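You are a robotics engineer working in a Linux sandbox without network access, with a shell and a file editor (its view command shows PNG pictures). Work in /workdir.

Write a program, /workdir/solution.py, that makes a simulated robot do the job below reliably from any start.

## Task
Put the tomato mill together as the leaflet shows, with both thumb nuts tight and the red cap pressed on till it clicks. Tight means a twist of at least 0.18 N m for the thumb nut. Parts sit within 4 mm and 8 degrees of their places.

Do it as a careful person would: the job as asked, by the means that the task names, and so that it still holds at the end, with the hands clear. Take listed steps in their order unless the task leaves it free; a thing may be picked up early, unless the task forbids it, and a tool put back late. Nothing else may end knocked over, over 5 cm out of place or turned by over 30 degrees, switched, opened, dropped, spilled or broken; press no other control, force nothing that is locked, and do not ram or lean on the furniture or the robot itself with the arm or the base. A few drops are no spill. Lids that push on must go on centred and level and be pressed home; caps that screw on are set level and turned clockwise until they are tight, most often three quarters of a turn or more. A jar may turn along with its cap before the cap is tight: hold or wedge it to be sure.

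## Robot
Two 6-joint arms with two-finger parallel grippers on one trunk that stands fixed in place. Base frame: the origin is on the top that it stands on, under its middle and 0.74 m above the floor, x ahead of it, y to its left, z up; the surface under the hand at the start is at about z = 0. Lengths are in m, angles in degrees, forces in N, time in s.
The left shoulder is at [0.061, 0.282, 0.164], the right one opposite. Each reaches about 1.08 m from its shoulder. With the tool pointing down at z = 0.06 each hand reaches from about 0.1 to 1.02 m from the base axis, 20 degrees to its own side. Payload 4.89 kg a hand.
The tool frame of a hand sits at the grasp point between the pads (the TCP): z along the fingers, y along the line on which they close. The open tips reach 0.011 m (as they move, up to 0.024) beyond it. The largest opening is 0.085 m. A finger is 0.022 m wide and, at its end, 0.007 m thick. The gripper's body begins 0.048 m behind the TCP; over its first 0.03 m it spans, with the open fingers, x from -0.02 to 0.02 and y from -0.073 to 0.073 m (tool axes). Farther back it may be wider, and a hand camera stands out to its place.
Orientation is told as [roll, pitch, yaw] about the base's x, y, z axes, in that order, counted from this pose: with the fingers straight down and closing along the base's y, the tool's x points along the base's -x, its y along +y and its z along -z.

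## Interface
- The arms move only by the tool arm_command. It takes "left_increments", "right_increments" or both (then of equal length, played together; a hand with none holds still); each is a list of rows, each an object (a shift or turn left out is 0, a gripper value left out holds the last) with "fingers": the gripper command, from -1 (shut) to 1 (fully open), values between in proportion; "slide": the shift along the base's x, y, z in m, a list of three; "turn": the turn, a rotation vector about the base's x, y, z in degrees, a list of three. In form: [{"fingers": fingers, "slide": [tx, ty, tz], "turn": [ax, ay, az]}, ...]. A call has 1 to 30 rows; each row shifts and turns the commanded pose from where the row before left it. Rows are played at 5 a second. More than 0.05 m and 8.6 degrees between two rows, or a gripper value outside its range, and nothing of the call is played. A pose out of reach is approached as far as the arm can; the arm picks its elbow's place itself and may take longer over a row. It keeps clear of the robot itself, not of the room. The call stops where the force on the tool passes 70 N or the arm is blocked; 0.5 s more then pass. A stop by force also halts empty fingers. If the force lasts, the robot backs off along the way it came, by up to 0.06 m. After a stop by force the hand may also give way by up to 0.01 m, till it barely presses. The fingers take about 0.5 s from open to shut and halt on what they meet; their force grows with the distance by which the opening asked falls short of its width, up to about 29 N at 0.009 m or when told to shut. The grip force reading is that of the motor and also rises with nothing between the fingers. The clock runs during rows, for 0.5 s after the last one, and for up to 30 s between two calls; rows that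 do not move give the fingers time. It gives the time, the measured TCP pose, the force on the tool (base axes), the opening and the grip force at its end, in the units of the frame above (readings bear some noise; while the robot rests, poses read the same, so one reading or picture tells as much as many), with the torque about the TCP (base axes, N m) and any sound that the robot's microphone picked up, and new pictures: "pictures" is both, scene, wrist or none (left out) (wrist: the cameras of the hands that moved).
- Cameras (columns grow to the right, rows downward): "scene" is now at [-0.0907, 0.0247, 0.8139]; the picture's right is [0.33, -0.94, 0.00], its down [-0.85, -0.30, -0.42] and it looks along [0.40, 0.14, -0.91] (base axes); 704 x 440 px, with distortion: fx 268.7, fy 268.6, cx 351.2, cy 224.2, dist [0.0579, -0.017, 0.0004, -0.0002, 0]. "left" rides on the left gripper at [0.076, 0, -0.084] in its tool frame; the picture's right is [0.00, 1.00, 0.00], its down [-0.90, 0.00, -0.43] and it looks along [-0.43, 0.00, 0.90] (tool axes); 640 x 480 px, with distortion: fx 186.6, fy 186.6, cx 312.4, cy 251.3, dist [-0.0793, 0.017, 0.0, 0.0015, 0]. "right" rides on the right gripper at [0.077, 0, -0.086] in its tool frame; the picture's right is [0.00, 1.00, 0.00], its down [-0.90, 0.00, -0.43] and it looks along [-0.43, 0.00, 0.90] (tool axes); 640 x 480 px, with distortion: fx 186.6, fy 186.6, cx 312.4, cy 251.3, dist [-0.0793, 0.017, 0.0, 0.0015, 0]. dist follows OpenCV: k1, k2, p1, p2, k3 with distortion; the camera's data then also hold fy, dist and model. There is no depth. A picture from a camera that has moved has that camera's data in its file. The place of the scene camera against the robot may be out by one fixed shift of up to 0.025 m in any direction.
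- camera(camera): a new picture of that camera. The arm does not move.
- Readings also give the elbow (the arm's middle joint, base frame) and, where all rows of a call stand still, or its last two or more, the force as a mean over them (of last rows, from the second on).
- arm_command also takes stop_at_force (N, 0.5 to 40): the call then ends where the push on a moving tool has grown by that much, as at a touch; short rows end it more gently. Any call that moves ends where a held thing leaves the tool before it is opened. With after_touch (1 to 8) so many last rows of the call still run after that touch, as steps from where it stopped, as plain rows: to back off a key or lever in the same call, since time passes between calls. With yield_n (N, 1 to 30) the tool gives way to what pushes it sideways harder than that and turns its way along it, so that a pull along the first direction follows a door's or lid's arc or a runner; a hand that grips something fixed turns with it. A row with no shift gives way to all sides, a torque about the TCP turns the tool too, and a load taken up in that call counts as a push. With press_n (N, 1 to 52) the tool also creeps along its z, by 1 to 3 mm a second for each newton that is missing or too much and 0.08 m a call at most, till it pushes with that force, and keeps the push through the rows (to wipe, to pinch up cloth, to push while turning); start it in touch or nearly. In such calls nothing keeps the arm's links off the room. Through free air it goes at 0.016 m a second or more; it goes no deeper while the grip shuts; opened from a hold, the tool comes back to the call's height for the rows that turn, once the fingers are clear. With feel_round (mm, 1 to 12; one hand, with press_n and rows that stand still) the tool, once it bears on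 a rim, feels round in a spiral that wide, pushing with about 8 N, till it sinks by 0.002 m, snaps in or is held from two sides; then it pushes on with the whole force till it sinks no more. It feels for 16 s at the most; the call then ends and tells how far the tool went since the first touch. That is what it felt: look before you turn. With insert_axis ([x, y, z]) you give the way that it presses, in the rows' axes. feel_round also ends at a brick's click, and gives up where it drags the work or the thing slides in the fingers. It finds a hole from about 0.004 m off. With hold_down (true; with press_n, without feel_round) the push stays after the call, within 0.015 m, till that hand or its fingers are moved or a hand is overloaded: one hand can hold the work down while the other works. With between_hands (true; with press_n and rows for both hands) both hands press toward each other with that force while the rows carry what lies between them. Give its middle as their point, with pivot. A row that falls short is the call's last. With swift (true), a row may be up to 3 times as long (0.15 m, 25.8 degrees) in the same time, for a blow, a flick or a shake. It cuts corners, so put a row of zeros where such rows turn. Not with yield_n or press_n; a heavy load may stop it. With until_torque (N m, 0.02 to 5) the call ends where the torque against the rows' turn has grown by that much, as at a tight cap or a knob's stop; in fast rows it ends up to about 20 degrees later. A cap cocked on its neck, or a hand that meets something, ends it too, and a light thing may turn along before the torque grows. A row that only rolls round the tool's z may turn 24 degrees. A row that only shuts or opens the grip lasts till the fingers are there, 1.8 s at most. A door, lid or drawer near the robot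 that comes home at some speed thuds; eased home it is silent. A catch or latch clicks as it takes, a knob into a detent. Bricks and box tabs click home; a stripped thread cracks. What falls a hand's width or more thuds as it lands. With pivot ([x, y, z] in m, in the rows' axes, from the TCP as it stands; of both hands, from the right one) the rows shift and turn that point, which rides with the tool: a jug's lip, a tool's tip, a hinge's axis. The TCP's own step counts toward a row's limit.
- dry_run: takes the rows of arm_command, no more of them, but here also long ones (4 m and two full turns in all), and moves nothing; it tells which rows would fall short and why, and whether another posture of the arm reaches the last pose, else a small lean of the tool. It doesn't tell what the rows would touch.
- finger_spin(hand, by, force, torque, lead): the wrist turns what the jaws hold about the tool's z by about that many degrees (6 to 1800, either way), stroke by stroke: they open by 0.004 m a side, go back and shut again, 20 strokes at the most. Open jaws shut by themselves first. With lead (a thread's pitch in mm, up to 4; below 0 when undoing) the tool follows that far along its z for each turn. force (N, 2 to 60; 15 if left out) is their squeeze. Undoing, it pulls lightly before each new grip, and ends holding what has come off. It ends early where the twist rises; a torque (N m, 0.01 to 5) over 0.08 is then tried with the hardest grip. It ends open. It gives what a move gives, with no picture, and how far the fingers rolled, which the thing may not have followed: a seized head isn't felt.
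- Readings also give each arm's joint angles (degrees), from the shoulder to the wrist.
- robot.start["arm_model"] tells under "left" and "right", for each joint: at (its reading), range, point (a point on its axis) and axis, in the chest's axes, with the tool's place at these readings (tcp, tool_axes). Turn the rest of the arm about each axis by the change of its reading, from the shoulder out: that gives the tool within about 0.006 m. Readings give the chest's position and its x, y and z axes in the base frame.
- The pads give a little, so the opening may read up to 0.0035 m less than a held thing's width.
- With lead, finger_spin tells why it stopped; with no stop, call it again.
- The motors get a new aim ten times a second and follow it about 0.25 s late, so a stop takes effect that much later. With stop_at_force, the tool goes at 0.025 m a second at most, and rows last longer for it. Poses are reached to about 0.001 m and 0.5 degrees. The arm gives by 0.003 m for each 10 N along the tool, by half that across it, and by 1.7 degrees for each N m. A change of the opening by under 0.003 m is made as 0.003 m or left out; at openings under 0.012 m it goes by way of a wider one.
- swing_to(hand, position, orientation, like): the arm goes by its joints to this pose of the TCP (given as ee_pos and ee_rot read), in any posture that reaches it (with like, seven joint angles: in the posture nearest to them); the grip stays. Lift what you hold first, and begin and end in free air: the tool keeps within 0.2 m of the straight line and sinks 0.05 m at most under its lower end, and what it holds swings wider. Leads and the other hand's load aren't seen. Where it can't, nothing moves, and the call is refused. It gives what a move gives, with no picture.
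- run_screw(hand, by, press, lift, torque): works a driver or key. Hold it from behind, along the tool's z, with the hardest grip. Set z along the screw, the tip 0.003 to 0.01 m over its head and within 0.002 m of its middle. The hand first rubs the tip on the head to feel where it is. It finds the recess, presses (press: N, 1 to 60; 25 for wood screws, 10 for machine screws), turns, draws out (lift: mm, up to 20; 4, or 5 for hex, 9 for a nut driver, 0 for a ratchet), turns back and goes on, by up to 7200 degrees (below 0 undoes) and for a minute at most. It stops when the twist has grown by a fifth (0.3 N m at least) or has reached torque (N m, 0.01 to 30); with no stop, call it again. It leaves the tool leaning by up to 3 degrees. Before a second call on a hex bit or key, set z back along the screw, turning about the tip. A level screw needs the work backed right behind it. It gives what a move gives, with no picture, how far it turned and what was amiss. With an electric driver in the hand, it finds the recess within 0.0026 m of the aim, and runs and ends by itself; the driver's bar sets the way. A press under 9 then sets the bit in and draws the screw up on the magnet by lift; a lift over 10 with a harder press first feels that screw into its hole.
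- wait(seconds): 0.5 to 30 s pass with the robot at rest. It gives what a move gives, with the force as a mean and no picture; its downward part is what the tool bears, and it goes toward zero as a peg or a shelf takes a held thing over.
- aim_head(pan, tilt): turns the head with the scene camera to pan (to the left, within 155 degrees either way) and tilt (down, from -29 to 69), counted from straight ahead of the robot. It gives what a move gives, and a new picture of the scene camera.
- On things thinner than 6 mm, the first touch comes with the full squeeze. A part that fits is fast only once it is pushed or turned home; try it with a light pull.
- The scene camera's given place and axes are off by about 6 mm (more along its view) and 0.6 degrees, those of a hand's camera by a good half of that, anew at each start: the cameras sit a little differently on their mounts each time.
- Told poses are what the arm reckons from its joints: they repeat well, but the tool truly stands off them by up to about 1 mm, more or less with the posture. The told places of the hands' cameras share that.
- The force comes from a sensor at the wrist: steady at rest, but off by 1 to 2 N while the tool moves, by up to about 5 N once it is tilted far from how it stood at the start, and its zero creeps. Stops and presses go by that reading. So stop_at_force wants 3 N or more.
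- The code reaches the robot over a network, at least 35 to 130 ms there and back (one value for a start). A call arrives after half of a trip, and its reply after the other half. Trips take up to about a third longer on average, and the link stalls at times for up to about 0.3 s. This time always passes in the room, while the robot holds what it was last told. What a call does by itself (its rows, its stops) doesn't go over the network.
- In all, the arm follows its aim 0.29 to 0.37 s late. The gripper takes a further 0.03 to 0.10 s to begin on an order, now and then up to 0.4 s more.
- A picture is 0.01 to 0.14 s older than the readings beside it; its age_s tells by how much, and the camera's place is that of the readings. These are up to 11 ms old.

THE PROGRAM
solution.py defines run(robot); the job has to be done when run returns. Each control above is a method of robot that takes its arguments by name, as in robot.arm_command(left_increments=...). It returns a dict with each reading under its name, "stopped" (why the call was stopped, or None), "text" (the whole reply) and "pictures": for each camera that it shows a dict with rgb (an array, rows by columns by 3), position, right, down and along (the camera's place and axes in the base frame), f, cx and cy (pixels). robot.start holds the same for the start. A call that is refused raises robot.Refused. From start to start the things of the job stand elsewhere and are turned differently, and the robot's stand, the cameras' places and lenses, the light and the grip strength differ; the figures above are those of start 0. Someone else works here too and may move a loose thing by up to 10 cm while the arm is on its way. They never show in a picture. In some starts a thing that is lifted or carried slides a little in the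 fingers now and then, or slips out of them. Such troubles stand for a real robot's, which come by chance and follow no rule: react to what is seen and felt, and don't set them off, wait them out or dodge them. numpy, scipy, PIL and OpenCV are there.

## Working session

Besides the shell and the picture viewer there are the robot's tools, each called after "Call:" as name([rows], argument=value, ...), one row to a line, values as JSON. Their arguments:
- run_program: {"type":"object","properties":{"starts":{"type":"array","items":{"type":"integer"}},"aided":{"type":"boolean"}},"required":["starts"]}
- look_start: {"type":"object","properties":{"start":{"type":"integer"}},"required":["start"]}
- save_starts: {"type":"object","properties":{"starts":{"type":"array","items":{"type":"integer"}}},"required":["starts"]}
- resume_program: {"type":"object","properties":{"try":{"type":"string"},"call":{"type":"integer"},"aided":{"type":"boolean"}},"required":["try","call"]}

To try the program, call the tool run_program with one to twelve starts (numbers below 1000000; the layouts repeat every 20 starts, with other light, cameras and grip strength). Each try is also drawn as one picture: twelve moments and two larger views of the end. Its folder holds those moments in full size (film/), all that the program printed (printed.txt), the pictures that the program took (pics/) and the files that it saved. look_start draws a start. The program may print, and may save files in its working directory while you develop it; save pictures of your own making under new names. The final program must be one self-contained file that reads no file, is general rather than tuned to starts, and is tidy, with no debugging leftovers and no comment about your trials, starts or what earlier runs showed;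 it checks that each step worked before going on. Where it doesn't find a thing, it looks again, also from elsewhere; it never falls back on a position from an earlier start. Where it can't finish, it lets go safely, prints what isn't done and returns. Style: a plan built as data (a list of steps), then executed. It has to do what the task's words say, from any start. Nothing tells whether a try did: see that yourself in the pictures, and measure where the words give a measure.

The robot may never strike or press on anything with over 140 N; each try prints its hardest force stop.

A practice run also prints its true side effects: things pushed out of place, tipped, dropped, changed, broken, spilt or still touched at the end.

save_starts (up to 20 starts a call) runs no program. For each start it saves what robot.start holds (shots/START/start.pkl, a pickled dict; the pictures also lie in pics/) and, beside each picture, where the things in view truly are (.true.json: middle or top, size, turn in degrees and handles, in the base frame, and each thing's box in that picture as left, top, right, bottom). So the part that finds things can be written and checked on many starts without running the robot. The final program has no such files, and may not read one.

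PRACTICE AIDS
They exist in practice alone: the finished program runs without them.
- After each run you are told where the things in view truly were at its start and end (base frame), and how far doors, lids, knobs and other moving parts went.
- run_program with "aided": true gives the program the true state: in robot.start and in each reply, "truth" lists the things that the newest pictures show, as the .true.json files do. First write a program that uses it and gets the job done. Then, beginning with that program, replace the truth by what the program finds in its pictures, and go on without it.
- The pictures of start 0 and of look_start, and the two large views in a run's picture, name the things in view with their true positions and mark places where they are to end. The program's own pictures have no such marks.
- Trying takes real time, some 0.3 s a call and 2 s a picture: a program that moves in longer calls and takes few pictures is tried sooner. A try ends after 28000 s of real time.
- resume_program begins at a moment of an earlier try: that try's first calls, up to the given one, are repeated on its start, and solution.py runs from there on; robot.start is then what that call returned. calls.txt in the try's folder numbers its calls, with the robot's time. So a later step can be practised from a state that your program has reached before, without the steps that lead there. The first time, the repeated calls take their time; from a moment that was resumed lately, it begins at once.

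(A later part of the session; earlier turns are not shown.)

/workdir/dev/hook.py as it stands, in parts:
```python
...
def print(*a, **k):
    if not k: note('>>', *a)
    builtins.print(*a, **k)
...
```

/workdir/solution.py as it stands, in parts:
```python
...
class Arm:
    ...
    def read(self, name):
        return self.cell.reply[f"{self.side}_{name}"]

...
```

View /workdir/runs/042_start168/film.png

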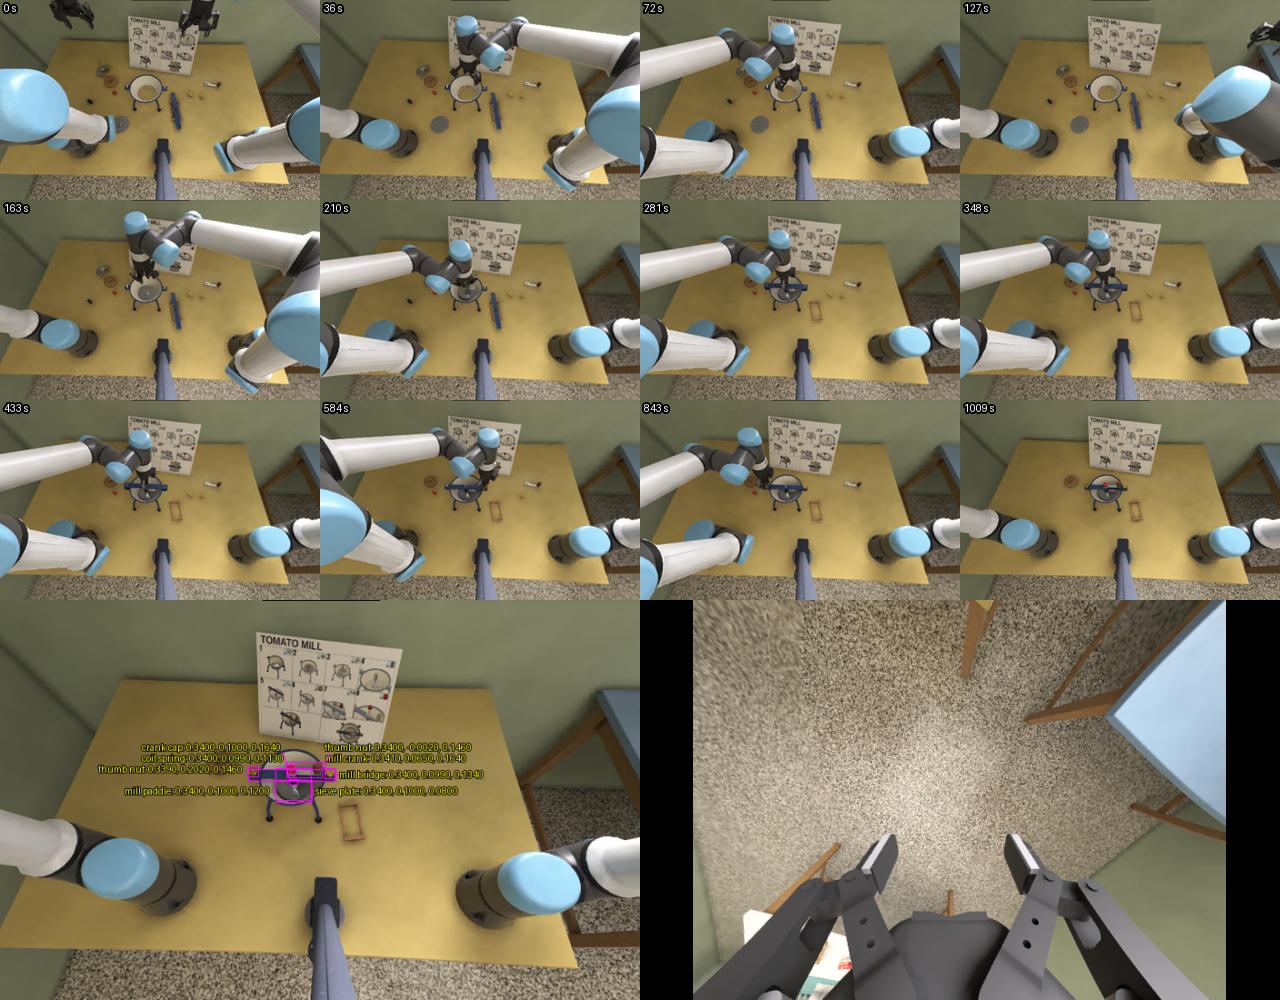

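View /workdir/runs/042_start175/film.png

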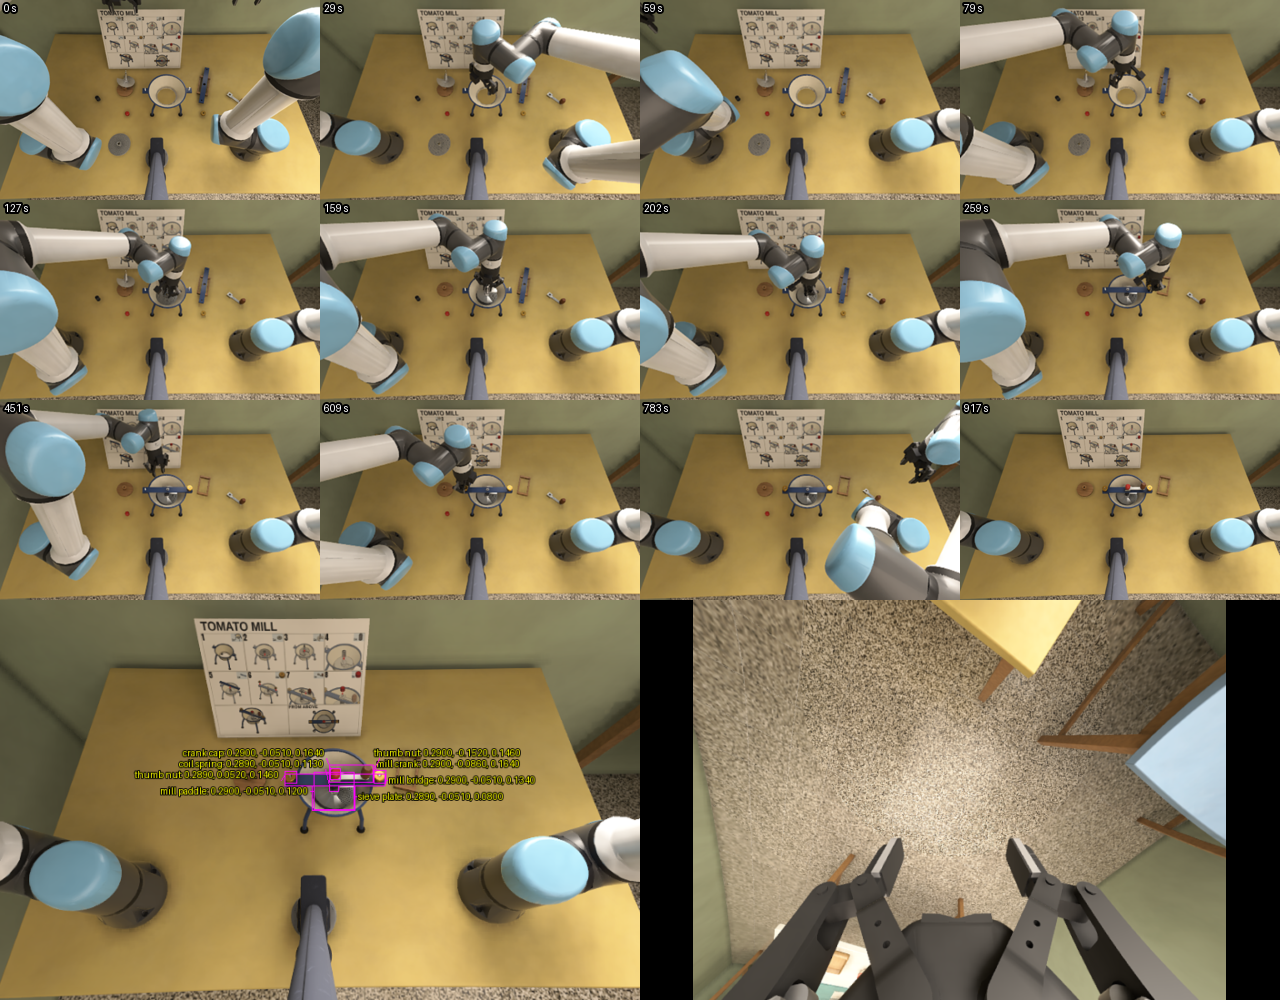

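```bash
cd /workdir; for s in $(seq 166 177); do echo -n "$s: "; awk '{d=$2-p; p=$2; if ($4=="finger_spin") printf "%.0f ", d}' runs/042_start$s/calls.txt; echo; done; for s in 168 176; do echo == $s; awk '$4=="camera"{printf "%s@%.0f ", $1, $2}' runs/042_start$s/calls.txt; echo; done; ls runs/042_start168/pics | head -5; cmp solution.py runs/042_start168/solution.py && echo same-as-run
```

```text
166: 51 52 49 13 51 53 49 13 
167: 51 52 47 12 50 52 48 12 
168: 52 52 48 13 50 52 47 12 
169: 53 52 49 15 53 53 50 12 
170: 51 51 49 14 52 52 49 17 14 
171: 49 51 46 12 51 52 48 8 11 
172: 52 52 48 13 51 53 48 13 
173: 50 50 46 16 12 50 51 46 15 12 
174: 52 52 50 13 53 52 49 12 
175: 53 51 49 15 51 52 48 13 
176: 51 52 46 12 52 51 47 12 
177: 50 51 46 12 51 51 45 12 
== 168
7@15 9@18 11@21 13@28 15@32 17@36 24@62 26@65 28@68 30@72 32@75 34@79 43@138 50@148 53@154 60@164 68@191 75@203 78@209 84@218 87@224 94@235 97@237 105@255 108@260 115@272 118@274 186@361 189@364 257@452 259@456 261@460 267@475 274@488 277@490 283@502 286@508 292@517 295@520 301@527 317@706 320@712 326@723 329@726 336@734 352@910 355@916 362@927 365@930 374@942 377@948 383@957 386@960 393@969 404@984 406@988 408@992 410@996 
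== 176
7@15 9@18 11@21 13@28 15@32 17@35 24@62 26@65 28@68 30@72 32@75 34@78 43@128 50@141 53@147 67@164 70@169 77@181 80@186 87@196 90@203 97@212 100@215 107@232 110@237 116@248 119@251 127@264 130@269 137@278 140@281 147@289 164@467 167@472 174@484 177@487 185@496 200@672 209@705 211@707 213@709 220@722 223@724 291@805 294@807 316@835 319@841 325@851 328@854 334@861 346@877 348@881 350@885 352@889 
000_left.json
000_left.png
000_right.json
000_right.png
000_scene.json
same-as-run
```

```bash
cd /workdir; cp solution.py bak/solution_042.py; mkdir -p bak/src_042; cp src/*.py bak/src_042/; grep -nE "open\(|pickle|imwrite|imread|truth|np\.save|np\.load|development|TODO" solution.py; grep -n -i -E "trial|start [0-9]|earlier run|debug" solution.py; echo "--- comments"; grep -nE "^\s*#|  # " solution.py | cut -c1-150; echo "--- prints"; grep -n "print(" solution.py; python3 - <<'E'
import ast,re
src=open('solution.py').read(); t=ast.parse(src)
names=[n.name for n in ast.walk(t) if isinstance(n,(ast.FunctionDef,ast.ClassDef))]
names+=[x.id for n in t.body if isinstance(n,ast.Assign) for tg in n.targets for x in ast.walk(tg) if isinstance(x,ast.Name)]
names+=[(a.asname or a.name) for n in t.body if isinstance(n,(ast.Import,ast.ImportFrom)) for a in n.names]
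print("unused:",[n for n in set(names) if len(re.findall(r'\b'+re.escape(n)+r'\b',src))<2])
E
cat runs/042_start*/printed.txt | sed 's/.*: //' | sort | uniq -c
```

```text
--- comments
94:# ---------------------------------------------------------------- the robot's own shape
181:# ---------------------------------------------------------------- the things' shapes
182:# Sizes are written in mm and kept in m. A solid tells its signed distance and its edges (points and tangents).
400:# ---------------------------------------------------------------- pictures
404:# Middle and spread of log(red / green), log(blue / green) and log(green) in a balanced picture.
618:# ---------------------------------------------------------------- finding things
784:# ---------------------------------------------------------------- finding a part that fell
881:# ---------------------------------------------------------------- moving an arm
1116:# ---------------------------------------------------------------- knowing where things are
1118:# Places high above the table from which a hand looks, as (x, y, yaw) for the left arm; each sweep takes the next set.
1370:# ---------------------------------------------------------------- taking hold of a part
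1655:# ---------------------------------------------------------------- putting a part on its seat
1658:# Level shifts in mm by which a part that catches is tried again, the nearest first.
1798:# ---------------------------------------------------------------- making parts fast
1877:# ---------------------------------------------------------------- the plan
--- prints
1952:            print(f"Trouble in '{step.words}': {trouble}.")
1974:            print("Not done: " + "; ".join(left.words for left in PLAN[number:]) + ".")
1976:    print("The tomato mill is put together.")
unused: ['run']
     12 The tomato mill is put together.
      8 it slipped out of the fingers.
      1 the bridge does not go home.
      1 the sieve is not between the fingers.
```

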